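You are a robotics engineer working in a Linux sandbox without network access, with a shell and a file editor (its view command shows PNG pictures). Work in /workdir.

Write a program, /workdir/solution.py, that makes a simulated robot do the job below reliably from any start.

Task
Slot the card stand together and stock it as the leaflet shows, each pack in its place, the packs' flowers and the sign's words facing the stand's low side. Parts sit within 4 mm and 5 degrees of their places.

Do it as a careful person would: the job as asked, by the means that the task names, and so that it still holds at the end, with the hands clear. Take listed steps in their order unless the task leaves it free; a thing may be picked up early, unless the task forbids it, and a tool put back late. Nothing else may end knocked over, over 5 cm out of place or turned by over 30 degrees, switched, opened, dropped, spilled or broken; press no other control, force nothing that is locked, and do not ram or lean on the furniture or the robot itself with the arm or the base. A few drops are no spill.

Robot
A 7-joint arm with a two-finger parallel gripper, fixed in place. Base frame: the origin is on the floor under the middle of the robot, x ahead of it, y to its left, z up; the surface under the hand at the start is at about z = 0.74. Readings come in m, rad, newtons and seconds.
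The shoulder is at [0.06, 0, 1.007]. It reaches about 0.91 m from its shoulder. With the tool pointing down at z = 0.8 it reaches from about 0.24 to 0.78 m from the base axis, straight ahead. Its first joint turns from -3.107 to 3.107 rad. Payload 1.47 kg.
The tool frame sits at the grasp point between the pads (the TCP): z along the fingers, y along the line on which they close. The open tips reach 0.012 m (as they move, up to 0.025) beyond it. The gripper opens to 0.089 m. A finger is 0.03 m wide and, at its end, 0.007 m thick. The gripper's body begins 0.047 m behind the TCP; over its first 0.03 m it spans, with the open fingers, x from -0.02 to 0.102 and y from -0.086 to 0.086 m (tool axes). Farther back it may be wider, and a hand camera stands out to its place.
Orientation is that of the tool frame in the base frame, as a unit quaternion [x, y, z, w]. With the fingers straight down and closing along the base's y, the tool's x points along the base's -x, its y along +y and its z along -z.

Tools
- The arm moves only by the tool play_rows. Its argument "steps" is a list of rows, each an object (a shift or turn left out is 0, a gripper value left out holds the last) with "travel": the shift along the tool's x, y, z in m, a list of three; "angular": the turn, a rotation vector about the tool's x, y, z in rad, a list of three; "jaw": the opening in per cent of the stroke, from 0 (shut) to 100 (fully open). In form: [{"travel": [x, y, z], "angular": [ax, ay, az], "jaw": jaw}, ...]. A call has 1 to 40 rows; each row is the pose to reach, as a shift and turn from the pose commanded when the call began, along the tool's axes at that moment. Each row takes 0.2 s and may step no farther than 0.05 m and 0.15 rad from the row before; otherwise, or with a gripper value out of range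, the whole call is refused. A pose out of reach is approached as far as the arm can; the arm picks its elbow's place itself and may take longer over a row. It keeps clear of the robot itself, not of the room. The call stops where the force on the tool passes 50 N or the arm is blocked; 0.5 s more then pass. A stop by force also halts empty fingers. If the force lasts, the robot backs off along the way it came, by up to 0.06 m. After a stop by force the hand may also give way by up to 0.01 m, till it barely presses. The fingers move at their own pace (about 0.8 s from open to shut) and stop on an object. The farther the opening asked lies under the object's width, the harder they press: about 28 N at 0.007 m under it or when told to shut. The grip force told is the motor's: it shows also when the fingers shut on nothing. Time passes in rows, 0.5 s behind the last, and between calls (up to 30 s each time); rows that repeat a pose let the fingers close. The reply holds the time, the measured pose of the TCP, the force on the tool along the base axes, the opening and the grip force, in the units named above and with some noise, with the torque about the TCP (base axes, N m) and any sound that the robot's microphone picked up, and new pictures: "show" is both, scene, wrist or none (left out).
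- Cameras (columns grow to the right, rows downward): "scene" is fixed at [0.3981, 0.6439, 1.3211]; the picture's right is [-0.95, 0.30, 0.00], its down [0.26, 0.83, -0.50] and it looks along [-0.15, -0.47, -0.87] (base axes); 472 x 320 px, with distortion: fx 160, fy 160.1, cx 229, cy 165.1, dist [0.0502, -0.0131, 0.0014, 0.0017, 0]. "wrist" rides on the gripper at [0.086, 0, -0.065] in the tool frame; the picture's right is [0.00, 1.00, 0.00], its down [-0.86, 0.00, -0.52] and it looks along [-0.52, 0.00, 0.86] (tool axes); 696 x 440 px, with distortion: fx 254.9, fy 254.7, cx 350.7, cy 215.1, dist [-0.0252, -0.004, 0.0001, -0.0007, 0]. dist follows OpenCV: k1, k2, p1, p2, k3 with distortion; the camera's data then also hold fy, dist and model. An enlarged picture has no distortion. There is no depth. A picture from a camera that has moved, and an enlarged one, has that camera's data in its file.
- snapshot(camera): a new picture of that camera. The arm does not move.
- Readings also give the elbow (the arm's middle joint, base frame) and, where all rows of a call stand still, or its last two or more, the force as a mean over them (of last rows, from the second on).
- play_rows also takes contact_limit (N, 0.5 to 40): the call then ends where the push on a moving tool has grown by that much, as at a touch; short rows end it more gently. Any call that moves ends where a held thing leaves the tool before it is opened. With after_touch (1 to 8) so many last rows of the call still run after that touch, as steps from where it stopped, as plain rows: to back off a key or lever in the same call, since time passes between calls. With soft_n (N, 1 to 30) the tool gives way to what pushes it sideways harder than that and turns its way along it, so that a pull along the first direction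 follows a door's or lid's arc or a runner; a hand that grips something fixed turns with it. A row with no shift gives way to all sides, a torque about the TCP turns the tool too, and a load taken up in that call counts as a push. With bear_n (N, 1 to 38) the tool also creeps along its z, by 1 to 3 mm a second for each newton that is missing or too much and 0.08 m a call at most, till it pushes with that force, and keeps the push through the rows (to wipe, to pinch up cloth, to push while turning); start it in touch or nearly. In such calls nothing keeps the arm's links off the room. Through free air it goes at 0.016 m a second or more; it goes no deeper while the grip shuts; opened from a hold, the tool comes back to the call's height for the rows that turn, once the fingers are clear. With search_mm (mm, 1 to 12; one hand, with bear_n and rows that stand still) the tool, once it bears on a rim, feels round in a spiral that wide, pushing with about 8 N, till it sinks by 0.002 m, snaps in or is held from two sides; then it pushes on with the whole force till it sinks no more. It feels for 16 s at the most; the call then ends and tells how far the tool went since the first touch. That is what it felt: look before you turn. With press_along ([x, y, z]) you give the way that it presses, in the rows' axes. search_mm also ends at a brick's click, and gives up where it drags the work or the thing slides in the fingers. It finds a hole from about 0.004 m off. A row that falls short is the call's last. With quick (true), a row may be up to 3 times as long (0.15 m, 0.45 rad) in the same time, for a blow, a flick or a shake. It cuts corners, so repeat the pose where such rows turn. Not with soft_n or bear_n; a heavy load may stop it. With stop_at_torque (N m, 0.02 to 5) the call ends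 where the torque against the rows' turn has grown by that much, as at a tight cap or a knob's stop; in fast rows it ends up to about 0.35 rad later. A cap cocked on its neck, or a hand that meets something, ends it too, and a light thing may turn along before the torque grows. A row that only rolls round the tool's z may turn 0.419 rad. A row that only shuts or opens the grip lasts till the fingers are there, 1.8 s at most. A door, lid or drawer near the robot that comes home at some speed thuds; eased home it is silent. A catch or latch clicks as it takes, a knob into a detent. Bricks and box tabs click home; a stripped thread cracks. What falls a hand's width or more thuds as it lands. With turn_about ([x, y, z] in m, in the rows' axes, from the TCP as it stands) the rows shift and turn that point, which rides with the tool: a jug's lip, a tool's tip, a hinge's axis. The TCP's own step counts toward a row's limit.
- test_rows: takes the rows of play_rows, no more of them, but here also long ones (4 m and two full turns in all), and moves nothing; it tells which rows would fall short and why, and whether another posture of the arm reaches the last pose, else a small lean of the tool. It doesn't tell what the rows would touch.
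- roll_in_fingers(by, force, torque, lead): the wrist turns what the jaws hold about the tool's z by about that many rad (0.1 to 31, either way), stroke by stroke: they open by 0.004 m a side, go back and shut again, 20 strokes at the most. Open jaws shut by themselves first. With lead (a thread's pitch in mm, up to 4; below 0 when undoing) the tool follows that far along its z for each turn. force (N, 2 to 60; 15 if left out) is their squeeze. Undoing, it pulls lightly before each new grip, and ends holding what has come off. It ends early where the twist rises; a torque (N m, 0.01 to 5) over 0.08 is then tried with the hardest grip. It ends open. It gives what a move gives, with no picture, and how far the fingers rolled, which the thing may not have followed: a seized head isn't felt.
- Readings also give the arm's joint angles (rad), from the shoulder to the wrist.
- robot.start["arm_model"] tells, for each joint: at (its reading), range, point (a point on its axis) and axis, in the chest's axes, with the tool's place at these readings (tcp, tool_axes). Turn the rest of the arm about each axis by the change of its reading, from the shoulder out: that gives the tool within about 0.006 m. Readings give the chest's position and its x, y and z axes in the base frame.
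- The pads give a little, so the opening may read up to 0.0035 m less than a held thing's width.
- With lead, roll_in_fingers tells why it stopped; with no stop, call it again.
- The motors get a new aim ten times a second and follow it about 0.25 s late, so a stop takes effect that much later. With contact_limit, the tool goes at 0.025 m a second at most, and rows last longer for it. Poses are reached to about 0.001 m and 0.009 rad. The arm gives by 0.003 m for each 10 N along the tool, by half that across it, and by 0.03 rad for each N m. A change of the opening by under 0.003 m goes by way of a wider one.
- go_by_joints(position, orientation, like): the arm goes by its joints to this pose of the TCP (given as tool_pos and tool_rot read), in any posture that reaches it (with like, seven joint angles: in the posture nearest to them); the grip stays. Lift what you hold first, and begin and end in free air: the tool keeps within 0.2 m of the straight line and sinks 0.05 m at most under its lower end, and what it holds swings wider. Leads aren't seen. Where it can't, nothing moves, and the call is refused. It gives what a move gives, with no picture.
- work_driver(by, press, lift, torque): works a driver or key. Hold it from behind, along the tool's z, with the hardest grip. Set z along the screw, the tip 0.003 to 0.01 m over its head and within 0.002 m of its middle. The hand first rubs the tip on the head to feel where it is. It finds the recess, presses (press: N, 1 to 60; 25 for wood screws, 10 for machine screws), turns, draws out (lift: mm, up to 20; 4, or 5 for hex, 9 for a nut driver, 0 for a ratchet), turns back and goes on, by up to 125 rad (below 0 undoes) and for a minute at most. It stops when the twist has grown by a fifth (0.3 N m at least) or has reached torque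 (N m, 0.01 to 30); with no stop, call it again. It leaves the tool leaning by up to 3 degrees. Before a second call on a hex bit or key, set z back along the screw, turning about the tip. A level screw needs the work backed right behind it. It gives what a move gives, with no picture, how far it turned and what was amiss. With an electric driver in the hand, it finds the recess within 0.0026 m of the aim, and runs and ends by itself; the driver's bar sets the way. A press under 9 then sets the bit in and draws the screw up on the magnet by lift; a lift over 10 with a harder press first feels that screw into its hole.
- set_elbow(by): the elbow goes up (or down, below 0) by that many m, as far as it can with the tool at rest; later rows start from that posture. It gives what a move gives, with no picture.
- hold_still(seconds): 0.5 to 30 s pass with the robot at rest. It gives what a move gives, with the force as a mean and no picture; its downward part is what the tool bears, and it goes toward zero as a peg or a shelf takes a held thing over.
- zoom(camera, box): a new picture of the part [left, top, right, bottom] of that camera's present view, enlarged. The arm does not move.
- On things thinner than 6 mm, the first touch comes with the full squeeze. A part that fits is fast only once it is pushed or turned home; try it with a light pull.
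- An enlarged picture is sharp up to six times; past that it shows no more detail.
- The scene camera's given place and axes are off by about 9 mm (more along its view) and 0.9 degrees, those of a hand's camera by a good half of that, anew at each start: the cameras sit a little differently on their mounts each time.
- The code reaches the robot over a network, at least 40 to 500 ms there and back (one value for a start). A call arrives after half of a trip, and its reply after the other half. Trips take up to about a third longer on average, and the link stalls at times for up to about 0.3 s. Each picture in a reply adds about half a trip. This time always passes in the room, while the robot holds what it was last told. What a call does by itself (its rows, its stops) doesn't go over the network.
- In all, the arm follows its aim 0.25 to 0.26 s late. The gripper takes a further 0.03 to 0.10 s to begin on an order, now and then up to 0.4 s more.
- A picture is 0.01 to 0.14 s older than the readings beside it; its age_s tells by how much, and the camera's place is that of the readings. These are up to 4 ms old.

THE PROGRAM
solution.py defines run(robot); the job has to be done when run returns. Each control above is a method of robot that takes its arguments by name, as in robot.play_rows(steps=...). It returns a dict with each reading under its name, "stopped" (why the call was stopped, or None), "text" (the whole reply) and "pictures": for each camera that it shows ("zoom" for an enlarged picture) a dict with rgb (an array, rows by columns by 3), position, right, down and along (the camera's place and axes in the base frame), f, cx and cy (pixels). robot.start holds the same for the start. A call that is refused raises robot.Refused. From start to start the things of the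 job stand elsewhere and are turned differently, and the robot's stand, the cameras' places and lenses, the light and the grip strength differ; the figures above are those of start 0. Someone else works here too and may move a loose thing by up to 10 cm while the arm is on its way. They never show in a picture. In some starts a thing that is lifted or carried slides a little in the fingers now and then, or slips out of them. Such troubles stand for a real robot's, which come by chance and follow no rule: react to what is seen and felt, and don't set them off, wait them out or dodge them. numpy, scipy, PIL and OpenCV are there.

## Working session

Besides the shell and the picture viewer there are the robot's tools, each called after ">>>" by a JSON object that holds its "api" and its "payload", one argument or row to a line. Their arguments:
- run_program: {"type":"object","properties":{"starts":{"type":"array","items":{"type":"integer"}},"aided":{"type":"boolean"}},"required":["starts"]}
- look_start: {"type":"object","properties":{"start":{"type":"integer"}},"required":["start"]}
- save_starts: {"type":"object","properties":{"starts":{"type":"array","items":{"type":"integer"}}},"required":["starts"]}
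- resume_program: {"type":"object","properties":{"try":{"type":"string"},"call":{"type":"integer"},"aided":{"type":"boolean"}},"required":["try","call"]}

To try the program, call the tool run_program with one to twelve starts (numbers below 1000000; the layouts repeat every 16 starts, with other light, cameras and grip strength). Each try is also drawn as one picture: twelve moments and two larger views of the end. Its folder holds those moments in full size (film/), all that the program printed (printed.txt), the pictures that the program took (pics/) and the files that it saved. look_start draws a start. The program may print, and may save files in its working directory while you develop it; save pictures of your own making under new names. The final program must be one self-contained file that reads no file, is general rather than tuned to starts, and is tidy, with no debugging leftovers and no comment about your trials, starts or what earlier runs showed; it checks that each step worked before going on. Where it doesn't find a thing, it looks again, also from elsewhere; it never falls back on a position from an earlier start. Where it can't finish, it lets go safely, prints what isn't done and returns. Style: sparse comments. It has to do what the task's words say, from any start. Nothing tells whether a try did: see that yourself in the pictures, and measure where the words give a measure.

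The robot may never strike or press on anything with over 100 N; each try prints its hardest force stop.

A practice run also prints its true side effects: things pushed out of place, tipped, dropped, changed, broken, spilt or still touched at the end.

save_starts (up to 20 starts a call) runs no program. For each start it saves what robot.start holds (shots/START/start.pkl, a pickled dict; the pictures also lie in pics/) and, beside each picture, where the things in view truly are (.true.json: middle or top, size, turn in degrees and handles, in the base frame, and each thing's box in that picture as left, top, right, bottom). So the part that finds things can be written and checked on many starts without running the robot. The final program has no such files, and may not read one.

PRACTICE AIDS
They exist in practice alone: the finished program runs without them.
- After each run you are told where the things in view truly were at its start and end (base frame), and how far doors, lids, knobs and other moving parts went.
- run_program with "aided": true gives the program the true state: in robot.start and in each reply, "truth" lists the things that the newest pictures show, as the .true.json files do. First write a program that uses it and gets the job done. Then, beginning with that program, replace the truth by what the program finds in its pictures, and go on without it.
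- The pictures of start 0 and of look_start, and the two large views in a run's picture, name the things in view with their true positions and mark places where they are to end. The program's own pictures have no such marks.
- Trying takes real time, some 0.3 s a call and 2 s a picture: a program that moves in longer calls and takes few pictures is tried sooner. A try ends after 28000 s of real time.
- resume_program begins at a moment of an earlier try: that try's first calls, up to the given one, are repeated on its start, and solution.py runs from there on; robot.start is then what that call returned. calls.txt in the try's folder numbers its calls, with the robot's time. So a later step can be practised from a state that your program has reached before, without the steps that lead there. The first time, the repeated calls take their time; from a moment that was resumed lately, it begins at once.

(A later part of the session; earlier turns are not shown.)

```bash
cd /workdir && wc -l src/*.py && cat src/g_job.py
```

```text
   314 src/a_geom.py
   433 src/b_vision.py
   206 src/c_arm.py
    95 src/d_plan.py
   302 src/e_scene.py
   249 src/f_grasp.py
   603 src/g_job.py
  2202 total


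# ---------------------------------------------------------------- the job

BERTHS = ((110, 20), (25, 20), (15, 12), (10, 6))  # beside and above what is passed
NUDGES = (0, 0, 1.3, -1.3)  # across the slot, try by try
MOST_MOVES, MOST_REPAIRS = 24, 10
WORTH_RETRYING = Setback, ValueError, LookupError, ArithmeticError


class Job:
    def __init__(self, robot):
        self.arm = Arm(robot)
        self.kinematics = self.arm.kinematics
        self.steps = leaflet()
        self.scene = self.planner = None
        self.held = self.hold = self.held_for = self.watch = None

    # ---- moving about

    def move(self, *waypoints, **how):
        arm = self.arm
        arrived = arm.move(*waypoints, **how)
        if self.held:
            self.held.pose = arm.pose @ inverse(self.hold.tool)
            if arm.gap < max(self.hold.width / 2, self.hold.width - 4) or 'left the tool' in str(arm.reply['stopped']):
                fall = min(0, self.scene.lift_needed(self.held.points, 0))
                self.held.pose, self.held = shifted(self.held.pose, fall * Z), None
                raise Setback('it slipped out of the fingers')
        return arrived

    def bulk(self, tool, gap, sag):
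        """Points of the hand, of a low forearm, and of what is held as if it had slid down a little."""
        points = [apply(tool, hand_points(round(max(self.arm.gap, gap or 0)))[::9])]
        joints = self.kinematics.posture(tool) if tool[2, 2] > -0.87 else None
        if joints is not None:
            points.append(self.kinematics.forearm(joints))
        if self.held:
            points.append(apply(tool @ inverse(self.hold.tool), self.held.shape.points[::3]) - sag * Z)
        return np.vstack(points)

    def raised(self, tool, margin):
        return shifted(tool, max(0, self.scene.top + margin - self.bulk(tool, FULL_GAP, 0)[:, 2].min()) * Z)

    def rise(self, margin, tries=3):
        """Takes the hand up above everything; tells whether it got there."""
        begin, end = self.arm.aim, self.raised(self.arm.aim, margin)
        shares = np.linspace(0, 1, int(apart(begin, end)[0] / 36) + 2)[1:]
        self.move(*(self.kinematics.drawn_in(between(begin, end, share)) for share in shares), rest=0)
        if self.arm.pose[2, 3] > end[2, 3] - 15:
            return True
        joints = np.array(self.arm.reply['joint angles'])
        if joints[3] < 1.8 or not tries:
            return False
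        note('  unfold', joints)  #dbg
        self.move(*self.kinematics.unfolded(joints), limit=5)
        return self.rise(margin, tries - 1)

    def route(self, goal, gap, pull, berth, margin):
        path = self.arm.arc_to(goal, self.hold.tool[2, :3] if self.held and self.hold.grip else -Z, pull)
        lifts = np.pad([max(0, margin + self.scene.lift_needed(self.bulk(T, gap, margin), berth)) for T in path], 1)
        heights = np.max([lifts[:-2], lifts[1:-1], lifts[2:]], axis=0) + [T[2, 3] for T in path]
        heights = np.minimum(np.maximum.accumulate(heights), np.maximum.accumulate(heights[::-1])[::-1])
        return [shifted(T, (height - T[2, 3]) * Z) for T, height in zip(path, heights)]

    def approach(self, goal, gap):
        """Goes to the goal, or as near above it as is clear of everything; tells whether it could."""
        for pull, berth in product((0, 0.08, 0.16), BERTHS[bool(self.held):]):
            path = self.route(goal, gap, pull, *berth)
            if self.kinematics.reaches(*path[::2], path[-1]):
                break
        return self.move(*path, gap=gap, rest=3) or (self.swing_over(goal) and self.move(path[-1], gap=gap, rest=3))

    def travel(self, goal, gap=None):
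        if not self.approach(goal, gap):
            raise Setback('the arm did not get there')
        self.arm.raise_elbow()

    def swing_over(self, goal):
        """Goes high above the goal by the joints, which also sets the elbow right."""
        return self.rise(70) and self.arm.take_posture(self.raised(goal, 70))

    # ---- looking

    def look_at(self, target, camera_side, lean, distance, points=None):
        """A list with the view from there, empty if that is out of reach."""
        arm, goal = self.arm, viewpoint(target, camera_side, lean, distance)
        if self.kinematics.solve(goal) is None:
            return []
        if not self.held and (arm.is_contorted() or apart(arm.aim, goal)[1] > 0.7):
            self.swing_over(goal)
        return [arm.picture(points)] if self.approach(goal, None if self.held else FULL_GAP) else []

    def glances(self, body, points, distance, turn=0.0, higher=0.0):
        """Views of the body from one side after another, the most telling first."""
        angles = yaw_of(self.scene.foot.pose) + turn + np.arange(8) * np.pi / 4
        eyes = [body.middle + 0.62 * distance * heading(angle) + (distance + higher) * Z for angle in angles]
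        rays = unit(np.array(eyes) - body.middle)
        sides = unit(np.cross(rays, Z))
        merits = ([self.scene.share_seen(body, eye) for eye in eyes]
                  + 0.3 * abs(rays @ body.pose[:3, :3] @ body.shape.basis[2]))
        for _ in eyes:
            facing = sides @ heading(self.kinematics.bearing(body.middle) + 0.9 * self.kinematics.swing(self.arm.aim))
            k = np.argmax(merits + 0.08 * abs(facing))
            merits[k], camera_side = -np.inf, np.copysign(1, facing[k]) * sides[k]
            for view in self.look_at(eyes[k] - distance * Z, camera_side, 10, distance, points):
                merits -= 0.4 * (sides @ sides[k]).clip(0)
                yield view

    def survey(self, swing=0.0):
        board, views = self.scene.board, []
        depth, length, _ = BOARD.size
        box = block_points(((-depth / 2 - 20, depth / 2 + 20), (-170, 170), (0, 110)), 9999)
        stations = np.linspace(70 - length / 2, length / 2 - 70, int(length / 160))
        for lean, row in ((34, stations), (4, stations[::-1])):
            for y in row:
                patch, side = board.pose @ pose(y * Y), heading(yaw_of(board.pose) + swing)
                looks = (self.look_at(patch[:3, 3], side, lean + ease * (19 - lean), 370, apply(patch, box))
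                         for ease in (0, 0.5, 1))
                views += next(filter(None, looks), [])
        return views

    # ---- finding the kit

    def find_foot(self):
        arm, k = self.arm, self.kinematics
        first = k.bearing(arm.pose[:3, 3])
        for distance, turn in product((520, 430, 610), (0, -0.6, 0.6, -1.2, 1.2, -1.8, 1.8)):
            side = heading(first + turn)
            target = k.shoulder * (1, 1, 0) + distance * side + (TABLE + 8) * Z
            if not arm.take_posture(viewpoint(target, side, 22, 430)):
                continue
            arm.set_gap(FULL_GAP)
            views = [arm.picture()]
            edges = EdgeField(views, pose(target, (first + turn) * Z), (280, 420))
            feet = [Body(FOOT, T) for T in edges.candidates(FOOT, np.eye(4), 1, 4)]
            feet += [foot.flipped(HALF_TURN) for foot in feet]
            for foot in feet:
                search(foot, views, [], (6, 6, 12, 0.01, 0.01, 0.05))
                fit(foot, views, [], (9, 9, 15, 0.02, 0.02, 0.1), reaches=(4, 3, 2, 2))
            feet = [f for f in feet if f.support > 0.8 and views[0].sees(f.corners, []).mean() > 0.5]
            if feet:
                return max(feet, key=lambda f: f.support)
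        raise Setback('the foot was not found')

    def foot_in(self, view, flip=FLIPS[0]):
        foot = Body(FOOT, self.scene.foot.pose).flipped(flip)
        search(foot, [view], [], (10, 10, 10, 0.01, 0.01, 0.02), count=1500)
        fit(foot, [view], [], (20, 20, 20, 0.04, 0.04, 0.1), reaches=(3, 2, 1, 1, 0.7, 0.5))
        return foot

    def study_foot(self):
        """Looks at the foot from all round, which tells its pose and the lens's errors."""
        foot, views = self.scene.foot, []
        bearing = self.kinematics.bearing(foot.middle)
        overview = self.look_at(foot.middle, heading(bearing), 16, 465)
        for swing, lean, distance in ((1.5, 0, 250), (1.4, 42, 320), (-1.5, 38, 310), (-2.5, 12, 260)):
            views += self.look_at(foot.middle, heading(bearing + swing), lean, distance,
                                  apply(foot.pose, FOOT.corners * 1.3))
        fits = max(({view: self.foot_in(view, flip) for view in overview + views} for flip in FLIPS[:2]),
                   key=lambda found: sum(body.support for body in found.values()))
        views = [view for view, body in fits.items() if body.support > SURE]
        note('foot views', [round(b.support, 2) for b in fits.values()])  #dbg
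        if len(views) < 4 or not overview:
            raise Setback('the foot was not seen well enough')
        foot.pose = fits[views[0]].pose
        reconcile(self.arm.lens, foot, views, [fits[view].pose for view in views])
        self.scene.orient(foot, views, FLIPS[:2])
        if min(fit(replace(foot), [view], [], (1, 1, 1, 0.003, 0.003, 0.01)) for view in views) < SURE:
            raise Setback('the views of the foot disagree')
        self.scene.board.pose = foot.pose
        self.scene.find_board(views)
        return views

    def missing(self, shape):
        return sum(s.shape is shape for s in self.steps) - sum(b.shape is shape for b in self.scene.loose)

    def find_kit(self):
        lens = self.arm.lens
        self.scene = scene = Scene(self.find_foot())
        self.planner, foot = Planner(scene, self.kinematics), scene.foot
        views = self.study_foot()
        for swing in (0, 0.9):
            views += self.survey(swing)
            views += self.look_at(foot.middle, scene.board.pose[:3, 0], 10, 300, apply(foot.pose, FOOT.corners * 1.5))
            again = self.foot_in(views[-1])
            if again.support < SURE or apart(again.pose, foot.pose)[0] > 2:
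                raise Setback('the kit was moved meanwhile')
            calibrate(lens, [foot], views, [scene.level + 3], (3, 2, 2, 1.5, 1, 1, 0.7))
            edges = EdgeField(views, scene.board.pose, BOARD.size[:2] / 2 + 60)
            for shape in RACKED:
                scene.find_racked(shape, self.missing(shape), edges, views)
            if not any(map(self.missing, RACKED)):
                break
        for body in scene.loose:
            scene.refit(body, views)
        floors = [scene.level + 3] + [scene.rack_top(body.shape) for body in scene.loose]
        calibrate(lens, scene.things, views, floors, (1, 0.7, 0.5))
        foot.pose = pose(foot.pose[:3, 3], yaw_of(foot.pose) * Z)
        scene.follow([scene.board] + scene.racks, views)
        scene.balance_white(views)
        for body in scene.loose:
            if body.shape in (PACK, SIGN):
                scene.orient(body, views, FLIPS[:2])
        scene.name_packs(views)
        note('lens', lens.error * [1, 1, 1, 1e3, 1e3, 1e3, 1e3], show(foot.pose), show(inverse(foot.pose) @ scene.board.pose))  #dbg
        [note(' ', b.shape.name, b.colour, round(b.support, 2), show(inverse(foot.pose) @ b.pose)) for b in scene.loose]  #dbg

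    # ---- finding one part

    def inspect(self, step, enough=LIKELY):
        """Measures the step's part afresh; forgets it and says so if it is not there."""
        scene, body, expected, views = self.scene, step.part, step.part.pose, []
        near_stand = norm((body.middle - scene.foot.middle)[:2]) < 110
        points = np.vstack([body.corners - 12, body.corners + 12] + [scene.foot.corners] * int(near_stand))
        others = [other for other in scene.bodies + [scene.board] if other is not body]
        for view in islice(self.glances(body, points, 205, 0.3 * step.misses), 4):
            views.append(view)
            if near_stand:
                scene.follow(scene.stand, views)
            body.pose = expected
            scene.measure(body, scene.unexplained(views, others, step.colour), 3)
            note('  seen', round(body.support, 2), show(inverse(step.seat_on(scene.foot)) @ body.pose))  #dbg
            if body.support > 0.8 and step.is_seated(scene.foot):
                break
            if len(views) >= 3 - (body.pose[2, 2] > 0.999) and not 0.45 < body.support < 0.85:
                break
        if body.support < (0.55 if step.is_seated(scene.foot) else enough):
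            scene.loose.remove(body)
            body.pose = expected
            return False
        if body.shape in (PACK, SIGN) or not step.is_seated(scene.foot):
            scene.orient(body, views, FLIPS)
        scene.settle(body)
        scene.name_packs(views)
        return True

    def views_around(self, place, turn):
        marker = Body(PACK, pose((*place[:2], self.scene.level - 20)))
        higher = np.clip(place[2] - self.scene.level - 120, 0, 140)
        box = apply(marker.pose, block_points(((-150, 150), (-150, 150), (20, 120 + 1.5 * higher)), 9999))
        return list(self.glances(marker, box, 330, turn, higher))

    def rounds_of_views(self, step):
        places = [place for place in (step.part and step.part.middle, step.last_rest) if place is not None]
        for place, turn in zip(places + [self.scene.foot.middle] * 3, (0, 1.2, -1.2)):
            yield place, self.views_around(place, turn + 0.3 * step.misses)
            yield place, self.survey(turn + 0.1 * step.misses)

    def search_for(self, step):
        scene, lost, ruled_out = self.scene, step.part, []
        for place, views in self.rounds_of_views(step):
            scene.follow([scene.board] + scene.racks + scene.loose, views)
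            scene.follow(scene.stand, views)
            for strays in scene.find_strays(step.shape, step.colour, place, views):
                for step.part in strays[:2]:
                    if step.part.support > SURE or all(norm(step.part.middle - other) > 8 for other in ruled_out):
                        ruled_out.append(step.part.middle)
                        scene.loose.append(step.part)
                        if self.inspect(step, SURE) and step.part.colour == step.colour:
                            return
        step.part = lost
        step.misses += MOST_MOVES // 3
        raise Setback('it was not found')

    # ---- handling one part

    def look_again(self, body, hold):
        arm, scene = self.arm, self.scene
        above = shifted(body.pose @ hold.tool, (body.shape.size[2] - hold.grip.tip[2] + 55) * Z)
        options = [T for T in (above @ pose(-50 * Y), above @ pose(50 * Y)) if self.planner.reaches(T, easily=True)]
        self.travel(max(options, key=lambda T: scene.share_seen(body, (T @ CAMERA)[:3, 3]), default=above),
                    hold.opening)
        before = body.pose
        fit(body, [arm.picture(body.corners, 15)], scene.bodies, (1, 1, 0.2, 0.003, 0.003, 0.02))
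        note('  look', round(body.support, 2), show(inverse(before) @ body.pose))  #dbg
< truncated lines 286-309 >
...it as planned')
        slid = inverse(grasp) @ arm.pose
        hold.tool = hold.tool @ pose(slid[:3, 3] * (1, 0, 1), turn_of(slid) * Y)
        self.held, self.hold, self.held_for = body, hold, step
        scene.loose.remove(body)
        if hold.grip:
            view = self.close_up()
            seen = Body(body.shape, view.tool @ inverse(hold.tool))
            fit(seen, [view], scene.bodies, (1, 1, 1, 0.003, 0.003, 0.01), pivot=np.array(hold.grip.watched))
            self.watch = Watch(seen, view, scene.bodies, hold.grip.axis)
        self.draw_out()

    def draw_out(self):
        """Lifts the part a little, straightening it first so that it cannot jam in a slot."""
        body, tool = self.held, self.arm.aim
        if 0.02 < angle_between(body.pose[:3, 2], Z) < 0.18:
            upright = pose(body.pose[:3, 3]) @ turning(body.pose[:3, 2], Z) @ pose(-body.pose[:3, 3])
            tool = shifted(upright @ tool, (body.corners - apply(upright, body.corners))[:, 2].max() * Z)
        if not self.move(tool, shifted(tool, 22 * way_out(tool)), pace=5, rest=0):
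            raise Setback('it did not come free')

    def align(self, step, views):
        """Measures the stand and how the part sits in the fingers."""
        scene, body, hold, grip = self.scene, self.held, self.hold, self.hold.grip
        seated = apply(step.seat_on(scene.foot), step.shape.corners)
        views.append(self.arm.picture(np.vstack([body.corners, seated, scene.foot.corners])))
        body.pose = views[-1].tool @ inverse(hold.tool)
        spread = np.r_[0.3 + 0.2 * grip.axis, 0.002 * abs(grip.camera_side) + 0.005 * grip.axis + 0.01 * Z]
        fit(body, views[-1:], scene.bodies, spread, pivot=np.array(grip.tip, float))
        note('  held', round(body.support, 2), show(hold.tool @ inverse(views[-1].tool) @ body.pose))  #dbg
        hold.tool = inverse(body.pose) @ views[-1].tool
        if not scene.follow(scene.stand, views, [body]):
            raise Setback('the stand is not where it was')

    def lower(self, tool_at, bottom, mouth, limit, pace=2.0):
        """Lowers the part, circling at the mouth and wherever it sticks; tells how far down it got."""
        def height():
            return (self.arm.pose - tool_at(0))[2, 3]

        radius = 0.9
        while True:
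            top, path = height(), []
            z = top + 1
            while z > bottom:
                share = (mouth + 1.5 - z) / 4
                circling = 0 < share < 1
                z = max(bottom, z - (0.3 if circling else pace))
                path.append(shifted(tool_at(z), radius * share * heading(4.3 * z)) if circling else tool_at(z))
            if self.move(*path, pace=5, limit=limit, rest=1) or not max(bottom, 0) + 1.2 < height() < top - 1.2:
                note('  down', round(height(), 1), bottom, self.arm.reply['force'], str(self.arm.reply['stopped'])[:4])  #dbg
                return height()
            note('  stuck', round(height(), 1))  #dbg
            mouth, radius = height(), 1.6

    def insert(self, step):
        foot, views, misses, stuck_at = self.scene.foot, [], 0, 0
        halts = [h for h in (step.way[0][2], step.halt, step.drop or -3) if h]

        def tool_at(height):
            nudge = np.interp(height - stuck_at, (-10, -3), (0, NUDGES[misses]))
            return step.pose_at(foot, height) @ pose(nudge * self.hold.grip.axis) @ self.hold.tool

        self.travel(tool_at(halts[0]))
        while halts:
            trusted = misses == 1 or (step.misses % 3 == 2 and not misses)  # the close-up may mislead
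            if not trusted and self.watch.has_slid(self.close_up(), self.scene.bodies):
                raise Setback('it has slid in the fingers')
            self.align(step, views)
            limit, pace = (5, 4) if halts[0] == step.way[0][2] else (8, 2)
            height = self.lower(tool_at, halts[0], step.mouth, limit, pace)
            if height - max(halts[0], 0) < (6 if misses > 1 and len(halts) == 1 else 2.2):
                halts.pop(0)
                continue
            misses, stuck_at = misses + 1, height
            if misses == len(NUDGES):
                raise Setback('it does not go in')
            views.clear()
            self.move(shifted(self.arm.aim, 5 * Z), pace=2)
        self.release(step.seat_on(foot), self.hold.grip.slack)

    def release(self, at, *slacks):
        body, hold = self.held, self.hold
        body.pose, body.support, self.held = at, 0.0, None
        self.scene.loose.append(body)
        for slack in slacks:
            self.arm.set_gap(hold.width + slack)
        self.move(shifted(self.arm.aim, 36 * way_out(self.arm.aim)), pace=6, rest=0)

    def measure_in_hand(self):
        """Only a part that is wide between the pads shows the camera enough of itself."""
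        body, hold = self.held, self.hold
        if hold.width > 8:
            view, axis = self.arm.picture(body.corners, 30), abs(hold.tool[:3, 1])
            seen, pads = Body(body.shape, view.tool @ inverse(hold.tool)), apply(hold.tool, 18 * Z)
            spread = np.r_[7 - 6.6 * axis, 0.005 + 0.12 * axis]
            search(seen, [view], self.scene.bodies, spread, pivot=pads, count=3000)
            fit(seen, [view], self.scene.bodies, spread, pivot=pads)
            note('  in hand', round(seen.support, 2), show(hold.tool @ inverse(view.tool) @ seen.pose))  #dbg
            if seen.support > SURE:
                hold.tool = inverse(seen.pose) @ view.tool

    def lower_into_rack(self, spot):
        """A part that has slid in the fingers stops early, but if it is in the slot it is held from the side."""
        def tool_at(height, aside):
            return shifted(spot, height * Z) @ pose(aside * X) @ self.hold.tool

        for x in (0, 2, -2, 4, -4):
            stop = self.lower(partial(tool_at, aside=x), -3, np.inf, 6)
            if stop < 14:
                return
            play = 4 + 0.1 * (self.arm.aim[2, 3] - self.scene.level)
            self.move(tool_at(stop + 3, x), pace=3, rest=1)
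            free = self.move(tool_at(stop + 3, x + play), pace=1.2, limit=2, rest=1)
            note('  feel', free, play, show(inverse(spot) @ self.held.pose))  #dbg
            self.move(tool_at(stop + 3, x), tool_at(stop + 1, x), pace=3, rest=1)
            if not free:
                return
        raise Setback('it does not go into the rack')

    def set_down(self, step):
        for rank in range(len(RESTS[step.shape])):
            spot = self.planner.spot_for(step, self.hold, rank)
            if spot is not None:
                break
        else:
            step.used_spots.clear()
            raise Setback('there is no room to set it down')
        note('  spot', show(inverse(self.scene.foot.pose) @ spot))  #dbg
        step.used_spots.append(spot)
        self.travel(spot @ self.hold.tool)
        self.measure_in_hand()
        rest = spot @ self.hold.tool
        self.move(shifted(rest, (self.arm.aim - rest)[2, 3] * Z), rest=0)
        if apply(spot, step.shape.corners)[:, 2].min() > self.scene.level:
            self.lower_into_rack(spot)
        else:
            self.move(shifted(rest, -3 * Z), pace=2.5, limit=6 if self.hold.width < 8 else 3, rest=1)
        note('  set', show(inverse(spot) @ self.held.pose), self.arm.reply['force'])  #dbg
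        if apart(spot, self.held.pose)[0] > 40:
            raise Setback('something is in the way')
        if rank == 0:
            step.used_spots.pop()
        self.release(spot, 3.2, self.hold.opening - self.hold.width)

    def drag_clear(self, step):
        """Draws a part that lies flat away from its neighbours; tells whether there was a way to."""
        plan = self.planner.drag_for(step)
        step.drags = step.drags + 1 if plan else 0
        if plan:
            press, shift = plan
            self.travel(press, DRAG_GAP)
            self.move(shifted(press, -3 * Z), pace=3, limit=3, rest=1)
            note('  drag', shift, show(inverse(press) @ self.arm.pose), self.arm.reply['force'])  #dbg
            if apart(self.arm.pose, press)[0] < 4:
                pressed = shifted(self.arm.aim, -1.5 * Z)
                self.move(pressed, shifted(pressed, shift), pace=3, limit=15, rest=1)
                note('  dragged', show(inverse(press) @ self.arm.pose), self.arm.reply['force'])  #dbg
            self.move(shifted(self.arm.aim, 30 * Z), pace=6, rest=0)
        return bool(plan)

    def make_room(self, stray):
        """Sets a loose part aside that stands close to the stray one; tells whether there was one."""
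        near = [body for body in self.scene.loose if body is not stray and crowds(body, stray)]
        for body in sorted(near, key=lambda b: norm(b.points - stray.middle).min()):
            own = next(s for s in self.open_steps() + self.steps if (s.shape, s.colour) == (body.shape, body.colour))
            errand = replace(own, part=body, makes_way_for=stray, misses=0)
            hold = self.inspect(errand) and self.planner.turning_hold(errand)
            if hold:
                note('  aside', body.shape.name, hold.width)  #dbg
                self.pick(errand, hold)
                self.set_down(errand)
                return True
        return False

    # ---- the steps

    def advance(self, step):
        """Takes the step's part one move nearer to its seat, or tells that it is there."""
        scene = self.scene
        if step.part is None:
            step.part = min((b for b in scene.loose if (b.shape, b.colour) == (step.shape, step.colour)),
                            key=lambda b: norm(b.middle - self.kinematics.shoulder), default=None)
        known = step.part in scene.loose and step.part.support > SURE
        if not known and not (step.part in scene.loose and self.inspect(step)):
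            self.search_for(step)
        body, step.last_rest = step.part, step.part.middle
        if step.is_seated(scene.foot):
            body.pose = step.seat_on(scene.foot)
            scene.loose.remove(body)
            scene.placed.append(body)
            return True
        fitting = self.planner.fitting_hold(step)
        body.pose, hold = fitting or (body.pose, self.planner.turning_hold(step))
        if hold is None:
            body.support = 0.0
            if self.drag_clear(step) or self.make_room(body):
                return False
            step.misses += 2
            raise Setback('the hand cannot get hold of it')
        hold.entry is None or note('  scoop', show(inverse(hold.tool) @ hold.entry))  #dbg
        note('  hold', bool(fitting), hold.width, hold.opening, show(hold.tool), 'lean', round(np.degrees(angle_between(hold.on(body)[:3, 2], -Z))))  #dbg
        if fitting and known:
            self.look_again(body, hold)
        self.pick(step, hold)
        (self.insert if fitting else self.set_down)(step)
        return False

    def find_stand(self, turn):
        scene, held, views = self.scene, [self.held] if self.held else [], []
        if scene.follow(scene.stand, [self.arm.picture(scene.foot.corners, 15)], held):
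            return
        self.rise(40)
        for y in (0, -200, 200):
            views += self.look_at(apply(scene.board.pose, y * Y), heading(yaw_of(scene.board.pose) + turn), 16, 450)
            if not y and scene.follow(scene.stand, views, held):
                return
        if not scene.relocate(views, held):
            raise Setback('the stand was not found')

    def recover(self, step):
        lift = self.scene.lift_needed(self.bulk(self.arm.aim, None, 20), 25)
        self.move(shifted(self.arm.aim, max(lift, 0) * Z), pace=6)
        self.find_stand(0.5 * np.sin(step.misses - 1))
        if self.held:
            self.set_down(self.held_for)

    def complete(self, step):
        upset = False
        note(step.name, self.arm.reply['clock'], 'call', self.arm.robot.calls)  #dbg
        for moves in range(MOST_MOVES):
            if moves + step.misses > MOST_MOVES:
                break
            try:
                if upset:
                    self.recover(step)
                upset = False
                if self.advance(step):
                    return
            except WORTH_RETRYING as setback:
                print(f'{step.name}: {setback}')
                step.misses, upset = step.misses + 1, True
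        raise Setback(f'the {step.name} could not be put in its place')

    def set_up(self):
        for _ in range(3):
            try:
                return self.find_kit()
            except WORTH_RETRYING as setback:
                print(f'finding the kit: {setback}')
        raise Setback('the kit was not found')

    def review(self):
        """Looks at the whole stand; parts that are out of their seats count as loose again."""
        scene = self.scene
        whole = Body(PACK, scene.foot.pose @ pose(40 * Z))
        views = list(islice(self.glances(whole, np.vstack([b.corners for b in scene.stand]), 250), 4))
        if not scene.follow(scene.stand, views):
            scene.relocate(views)
        for step in self.steps:
            body = step.part
            if body in scene.placed and sum(view.sees(body.points, scene.bodies).mean() for view in views) > 0.4:
                seated = body.corners
                scene.measure(body, views, 1.5)
                note('review', body.shape.name, round(body.support, 2), show(inverse(step.seat_on(scene.foot)) @ body.pose), scene.print_agrees(body, views) if body.shape in (PACK, SIGN) else '')  #dbg
                moved = norm(body.corners - seated).max() > 3.5 and not step.is_seated(scene.foot)
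                if body.support < 0.45 or (moved and body.support > 0.8):
                    body.support = 0.0
                    scene.placed.remove(body)
                    scene.loose.append(body)
                else:
                    body.pose = step.seat_on(scene.foot)

    def open_steps(self):
        return [step for step in self.steps if not self.scene or step.part not in self.scene.placed]

    def work(self):
        self.set_up()
        for _ in range(len(self.steps) + MOST_REPAIRS):
            step = self.open_steps()[0]
            self.complete(step)
            if step.misses or not self.open_steps():
                self.review()
            if not self.open_steps():
                return

    def leave(self):
        """Lowers what is still held until it rests, lets go and takes the hand clear."""
        if self.held:
            self.arm.move(shifted(self.arm.aim, -300 * Z), pace=4, limit=4)
            self.release(self.held.pose, 8)
        if self.scene:
            self.rise(80)


def run(robot):
    job = Job(robot)
    for stage in (job.work, job.leave):
        try:
            stage()
        except Exception as trouble:
            print(f'Stopped: {trouble}.')
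            note(traceback.format_exc())  #dbg
    undone = ', '.join(step.name for step in job.open_steps())
    print(f'Not done: {undone}.' if undone else 'The stand is built and stocked.')
```

```bash
cd /workdir && cat src/e_scene.py
```

```text
# ---------------------------------------------------------------- what stands where

TABLE = 740.0
# How high a part stands in its rack, and up to where the rack hides it.
RACKED = {PACK: (1, 16), TALL_PANEL: (1, 19), SIDE: (1, 19), SHELF: (6, 7), LOW_PANEL: (1, 19),
          SIGN: (1, 14), DIVIDER: (2, 12)}
FAR_SHIFTS = np.array([(x, y, 0, 0, 0, turn) for x in range(-120, 121, 6) for y in range(-120, 121, 6)
                       for turn in np.arange(-10, 11) * 0.04])
MAT_POINTS = np.array([(x, y, MAT_TOP) for x in range(-150, 141, 10) for y in range(-400, 401, 10)])
MAT_TINT = -0.13 - 0.06j
SURE, LIKELY = 0.75, 0.62


def gap_between(body, other):
    if norm(body.middle - other.middle) > body.shape.radius + other.shape.radius:
        return np.inf
    return other.distance(body.points).min()


def carry(bodies, move):
    for body in bodies:
        body.pose = move @ body.pose


def face_points(x, ys, zs):
    return np.array([(x, y, z) for y in ys for z in zs], float)


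class Scene:
    def __init__(self, foot):
        self.foot, self.loose, self.placed, self.racks = foot, [], [], []
        self.board, self.back_edge, self.cast = Body(BOARD, foot.pose), None, 0j

    @property
    def stand(self):
        return [self.foot] + self.placed

    @property
    def things(self):
        return self.stand + self.loose

    @property
    def bodies(self):
        return self.things + self.racks

    @property
    def level(self):
        return self.foot.pose[2, 3]

    @property
    def top(self):
        return max([self.level + SIDE.size[2]] + [b.corners[:, 2].max() for b in self.things])

    # ---- room

    def off_mat(self, points):
        return (abs(apply(inverse(self.board.pose), points) - BOARD.middle) - BOARD.size / 2)[:, :2].max(1)

    def ground(self, points, stray=None):
        """The height of the mat, the table, the sloping leaflet behind them, or unknown things far off.

        A stray part shows that the table is free as far out as it lies.
        """
        beyond, behind = self.off_mat(points), apply(inverse(self.back_edge), points)[:, 0]
        rise = np.maximum(1.45 * behind, 0.8 * (beyond - 80))
        if stray:
            rise -= (self.ground(stray.corners) - stray.corners[:, 2]).max(initial=0)
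        return self.level + np.where(beyond < 0, MAT_TOP, TABLE_TOP + rise.clip(0, 260)) - 1

    def clearance(self, points, ignored=None, enough=12.0):
        least = min(enough, (points[:, 2] - self.ground(points, ignored)).min())
        points = points[points[:, 2] < self.top + enough]
        for body in self.bodies:
            if body is not ignored and least > 0:
                low, high = body.corners.min(0) - least, body.corners.max(0) + least
                near = points
                for axis in (2, 1, 0):
                    near = near[(near[:, axis] > low[axis]) & (near[:, axis] < high[axis])]
                least = body.distance(near).min(initial=least)
        return least

    def lift_needed(self, points, berth):
        """How far the points must rise to pass over all that is within the berth of them."""
        floor = self.ground(points).clip(self.level + 15) if self.racks else self.top
        lift = (floor - points[:, 2]).max()
        for body in self.bodies:
            centre, sizes, angle = cv2.minAreaRect(body.corners[:, :2].astype(np.float32))
            q = apply(inverse(pose((*centre, 0), np.radians(angle) * Z)), points)
            near = (abs(q[:, :2]) < np.array(sizes) / 2 + berth).all(1)
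            if near.any():
                lift = max(lift, body.corners[:, 2].max() - points[near, 2].min())
        return lift

    def share_seen(self, body, eye):
        return in_sight(body.points, eye, self.bodies).mean()

    # ---- the kit as it is laid out

    def find_board(self, views):
        self.racks = [Body(shape, self.board.pose) for shape in RACKS]
        if not any(self.follow([self.board] + self.racks, views, far=far) for far in (False, True)):
            raise Setback('the work board was not found')
        self.back_edge = self.board.pose @ pose((BOARD.high[0] + 4) * X)

    def rack_top(self, shape):
        return self.level + RACKED[shape][1]

    def refit(self, body, views):
        return fit(body, views, self.bodies, (2, 2, 2, 0.02, 0.02, 0.03), self.rack_top(body.shape))

    def locate_near(self, shape, T, views):
        body, turn = Body(shape, T), 3 / norm(shape.size[:2] / 2)
        others = [b for b in self.things if norm(b.middle - body.middle) > 1]
        search(body, views, others, (2, 2, 2, 0.01, 0.01, turn), self.rack_top(shape), count=300)
        fit(body, views, others, (2, 2, 2, 0.02, 0.02, 0.03), self.rack_top(shape))
        return body

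    def find_racked(self, shape, count, edges, views):
        found = []
        for T in edges.candidates(shape, pose(RACKED[shape][0] * Z), 13, 80):
            if len(found) < count + 10 and all(gap_between(Body(shape, T), b) > 1 for b in self.things):
                found.append(self.locate_near(shape, T, views))
        for _ in range(count):
            best = max(found, key=lambda b: b.support, default=None)
            if best is None or best.support < 0.68:
                return
            self.loose.append(best)
            found = [b for b in found if gap_between(b, best) > 1]
            for body in found:
                if norm(body.middle - best.middle) < 120:
                    self.refit(body, views)

    # ---- colours and print

    def mat_tint(self, views):
        tints = tint_of(np.vstack([colours_on(self.board, MAT_POINTS, Z, view, self.bodies) for view in views]))
        return complex(np.median(tints.real), np.median(tints.imag)) if len(tints) > 20 else None

    def balance_white(self, views):
        self.cast = (self.mat_tint(views) or MAT_TINT) - MAT_TINT

    def share_printed(self, body, views, side, ys, zs):
        """The share of these points of a pack's face that differ from its plain rim, if they are seen."""
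        differs = []
        for view in views:
            rim, colours = (colours_on(body, face_points(9 * side, *grid), side * X, view, self.bodies)
                            for grid in (((-32, 32), range(70, 101, 5)), (ys, zs)))
            if (rim.min(1) < 225).sum() > 2:
                card = np.median(rim, 0)
                differs += list(abs(tint_of(colours) - tint_of(card)) > 0.45 * abs(tint_of(card) - self.cast)
                                if side < 0 else colours.sum(1) < 0.8 * card.sum())
        return np.mean(differs) if len(differs) > 10 else None

    def lettering(self, sign, views):
        """How much the brightness flickers along the line of words, if that is seen."""
        rows = [colours_on(sign, face_points(-2, range(-54, 55, 3), [29]), -X, view, self.bodies) for view in views]
        return max((abs(np.diff(np.log(row.sum(1) + 20))).mean() for row in rows if len(row) > 10), default=None)

    def print_agrees(self, body, views):
        """From 0 to over 1: how well the print lies where the model has it, facing -x."""
        if body.shape is SIGN:
            words = self.lettering(body, views)
            return 0.45 if words is None else min(words / 0.3, 2)
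        flower = self.share_printed(body, views, -1, range(-20, 21, 4), (85, 90))
        small_print = self.share_printed(body, views, 1, (-25, -23, -21, 21, 23, 25), range(56, 61))
        return (0.45 if flower is None else flower) + min(small_print or 0, 0.25)

    def orient(self, body, views, flips):
        """Turns the model over so that it faces as the thing does."""
        first, ranked = replace(body), []
        for flip in flips:
            body.pose = first.flipped(flip).pose
            merit = fit(body, views, self.bodies, (1, 1, 1, 0.01, 0.01, 0.01), pivot=body.shape.middle)
            if body.shape in (PACK, SIGN):
                merit += 0.3 * self.print_agrees(body, views)
            ranked.append((merit + 0.004 * (body.pose[2, 2] + (not ranked)), body.pose, body.support))
        note('orient', body.shape.name, [round(r[0], 3) for r in ranked])  #dbg
        _, body.pose, body.support = max(ranked, key=lambda entry: entry[0])

    def hue_of(self, pack, views):
        rim = np.arange(70, 101, 5)
        patches = [(face_points(0, range(-25, 26, 5), [105]), Z)]
        for side in (1, -1):
            patches += [(face_points(9 * side, (-32, 32), rim), side * X),
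                        (face_points(0, [37 * side], rim), side * Y)]
        return np.angle(sum((tint_of(colours_on(pack, *patch, view, self.bodies, 249)) - self.cast).sum()
                            for patch in patches for view in views))

    def name_packs(self, views):
        packs = [b for b in self.loose if b.shape is PACK and not b.colour]
        names = [name for name in HUES if name not in [b.colour for b in self.things]]
        hues = [self.hue_of(pack, views) for pack in packs]
        note('hues', np.degrees(hues))  #dbg
        misses = wrap(np.subtract.outer(hues, np.radians([HUES[name] for name in names]))) ** 2
        for i, j in zip(*linear_sum_assignment(misses)):
            packs[i].colour = names[j]

    # ---- things that have moved

    def follow(self, bodies, views, held=(), far=False):
        """Moves bodies that belong together to where the views show them; tells whether they do."""
        lead, before = bodies[0], bodies[0].pose
        others = [b for b in self.bodies if b is not lead] + list(held)
        spread = np.array((2, 2, 0.3, 0.001, 0.001, 2.5 / lead.shape.radius))

        def adjust(method, riders, *arguments, **options):
            group = replace(lead, riders=tuple(riders))
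            method(group, views, *arguments, self.level + 3, **options)
            carry(bodies, pose(group.pose[:3, 3], yaw_of(group.pose) * Z) @ inverse(lead.pose))
            return group.support

        racks = [body for body in bodies if body in self.racks]
        if far:
            adjust(search, bodies[1:], bodies[1:], (4, 4, 0.1, 0, 0, 0.02), count=2000, seeds=FAR_SHIFTS)
        expected = lead.pose
        adjust(search, racks, others, spread, count=300)
        support = adjust(fit, racks, others, spread, prior=expected)
        if support < 0.8:
            nearby = lead.pose
            adjust(search, racks, others, spread * (4, 4, 1, 1, 1, 4), count=1200)
            farther = adjust(fit, racks, others, spread)
            if farther > max(support + 0.15, 0.8):
                support = farther
            else:
                carry(bodies, nearby @ inverse(lead.pose))
        note(' ', lead.shape.name, round(support, 2), show(inverse(before) @ lead.pose))  #dbg
        seen = support > (SURE if far else LIKELY)
        if not seen:
            carry(bodies, before @ inverse(lead.pose))
        return seen

    def relocate(self, views, held=()):
        """Finds the stand after a large shift, and the board if that went with it."""
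        before, on_board = self.foot.pose, [self.board] + self.racks + self.loose
        if not self.follow(self.stand, views, held, far=True):
            return False
        move = self.foot.pose @ inverse(before)
        carry(on_board, move)
        if not self.follow(on_board, views, held):
            carry(on_board, inverse(move))
        return True

    def measure(self, body, views, reach):
        """Fits the model where it is, unless the thing is clearly seen somewhere near."""
        others, middle = [b for b in self.bodies if b is not body], body.shape.middle
        arms = np.sqrt((body.shape.size ** 2).sum() - body.shape.size ** 2) / 2
        spread = reach * np.r_[1, 1, 1, 1 / arms]
        tilted, pushed = replace(body), replace(body)
        search(tilted, views, others, spread, pivot=middle)
        search(pushed, views, others, spread * np.repeat((2.5, 0.1), 3), pivot=middle)
        best = max((tilted, pushed), key=lambda guess: fit(guess, views, others, spread, pivot=middle))
        fit(body, views, others, (0.7, 0.7, 0.4, 0.01, 0.01, 0.01), pivot=middle)
        if best.support > body.support + 0.15 / len(views):
            body.pose, body.support = best.pose, best.support

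    def settle(self, body):
        """Sets a model squarely on the mat if that is how the thing rests."""
        up = np.round(body.pose[2, :3])
        square = pose(body.middle) @ turning(body.pose[:3, :3] @ unit(up), Z) @ pose(-body.middle) @ body.pose
        sink = apply(square, body.shape.corners)[:, 2].min() - self.level - MAT_TOP
        if norm(up) == 1 and abs(sink) < 2 and norm(apply(square, body.shape.corners) - body.corners).max() < 1.5:
            body.pose = shifted(square, -0.5 * sink * Z)

    def could_rest(self, body, slack):
        """Whether the body touches something and cuts through nothing."""
        gaps = [gap_between(body, other) for other in self.bodies + [self.board] if other is not body]
        return abs(min(body.corners[:, 2].min() - self.level - TABLE_TOP, *gaps)) < slack

    def unexplained(self, views, known, colour):
        """The views without the edges of the known bodies and, if the colour differs from it, the mat."""
        return [view.without(known, None if colour == 'blue' else self.mat_tint([view])) for view in views]

    def regions(self, place, reach):
        """Where to seek a lost part, as a height and a test: at the place, on the board, beside it, round the place."""
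        def around(centre):
            return top, lambda points: norm((points - centre)[:, :2]) < reach

        top = self.top - self.level + 110
        return [around(place), (top, lambda points: self.off_mat(points) < 15),
                (30, lambda points: abs(self.off_mat(points) - 100) < 100),
                *(around(place + 1.3 * reach * heading(k * np.pi / 3)) for k in range(6) if reach < 100)]

    def find_strays(self, shape, colour, place, views):
        """Likely poses of a part that may lie anyhow, region by region."""
        known = [replace(body) for body in self.things]
        for body in known:
            fit(body, views, known + self.racks, (1, 1, 0.5, 0.02, 0.02, 0.01), pivot=body.shape.middle)
        views = self.unexplained(views, known + self.racks + [self.board], colour)
        for top, within in self.regions(place, shape.radius + 30):
            lines = lines_in_space(views, self.level + np.arange(TABLE_TOP, top, 3), 2 * shape.radius, within)
            guesses = [guess for line in lines[:80]
                       for guess in poses_along(shape, line, views, self.level + TABLE_TOP - 3, 12)]
            guesses = distinct((Body(shape, T) for _, T in sorted(guesses, key=lambda guess: -guess[0])), 4)
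            found = list(islice((body for body in guesses if self.could_rest(body, 7)), 30))
            for body in found:
                self.measure(body, views, 2)
            found = [body for body in found if body.support > 0.5 and self.could_rest(body, 3)]
            found = list(distinct(sorted(found, key=lambda body: -body.support), 5))
            [note('  stray', round(b.support, 2), apply(inverse(self.foot.pose), b.middle), b.pose[2, :3]) for b in found[:4]]  #dbg
            yield found
```

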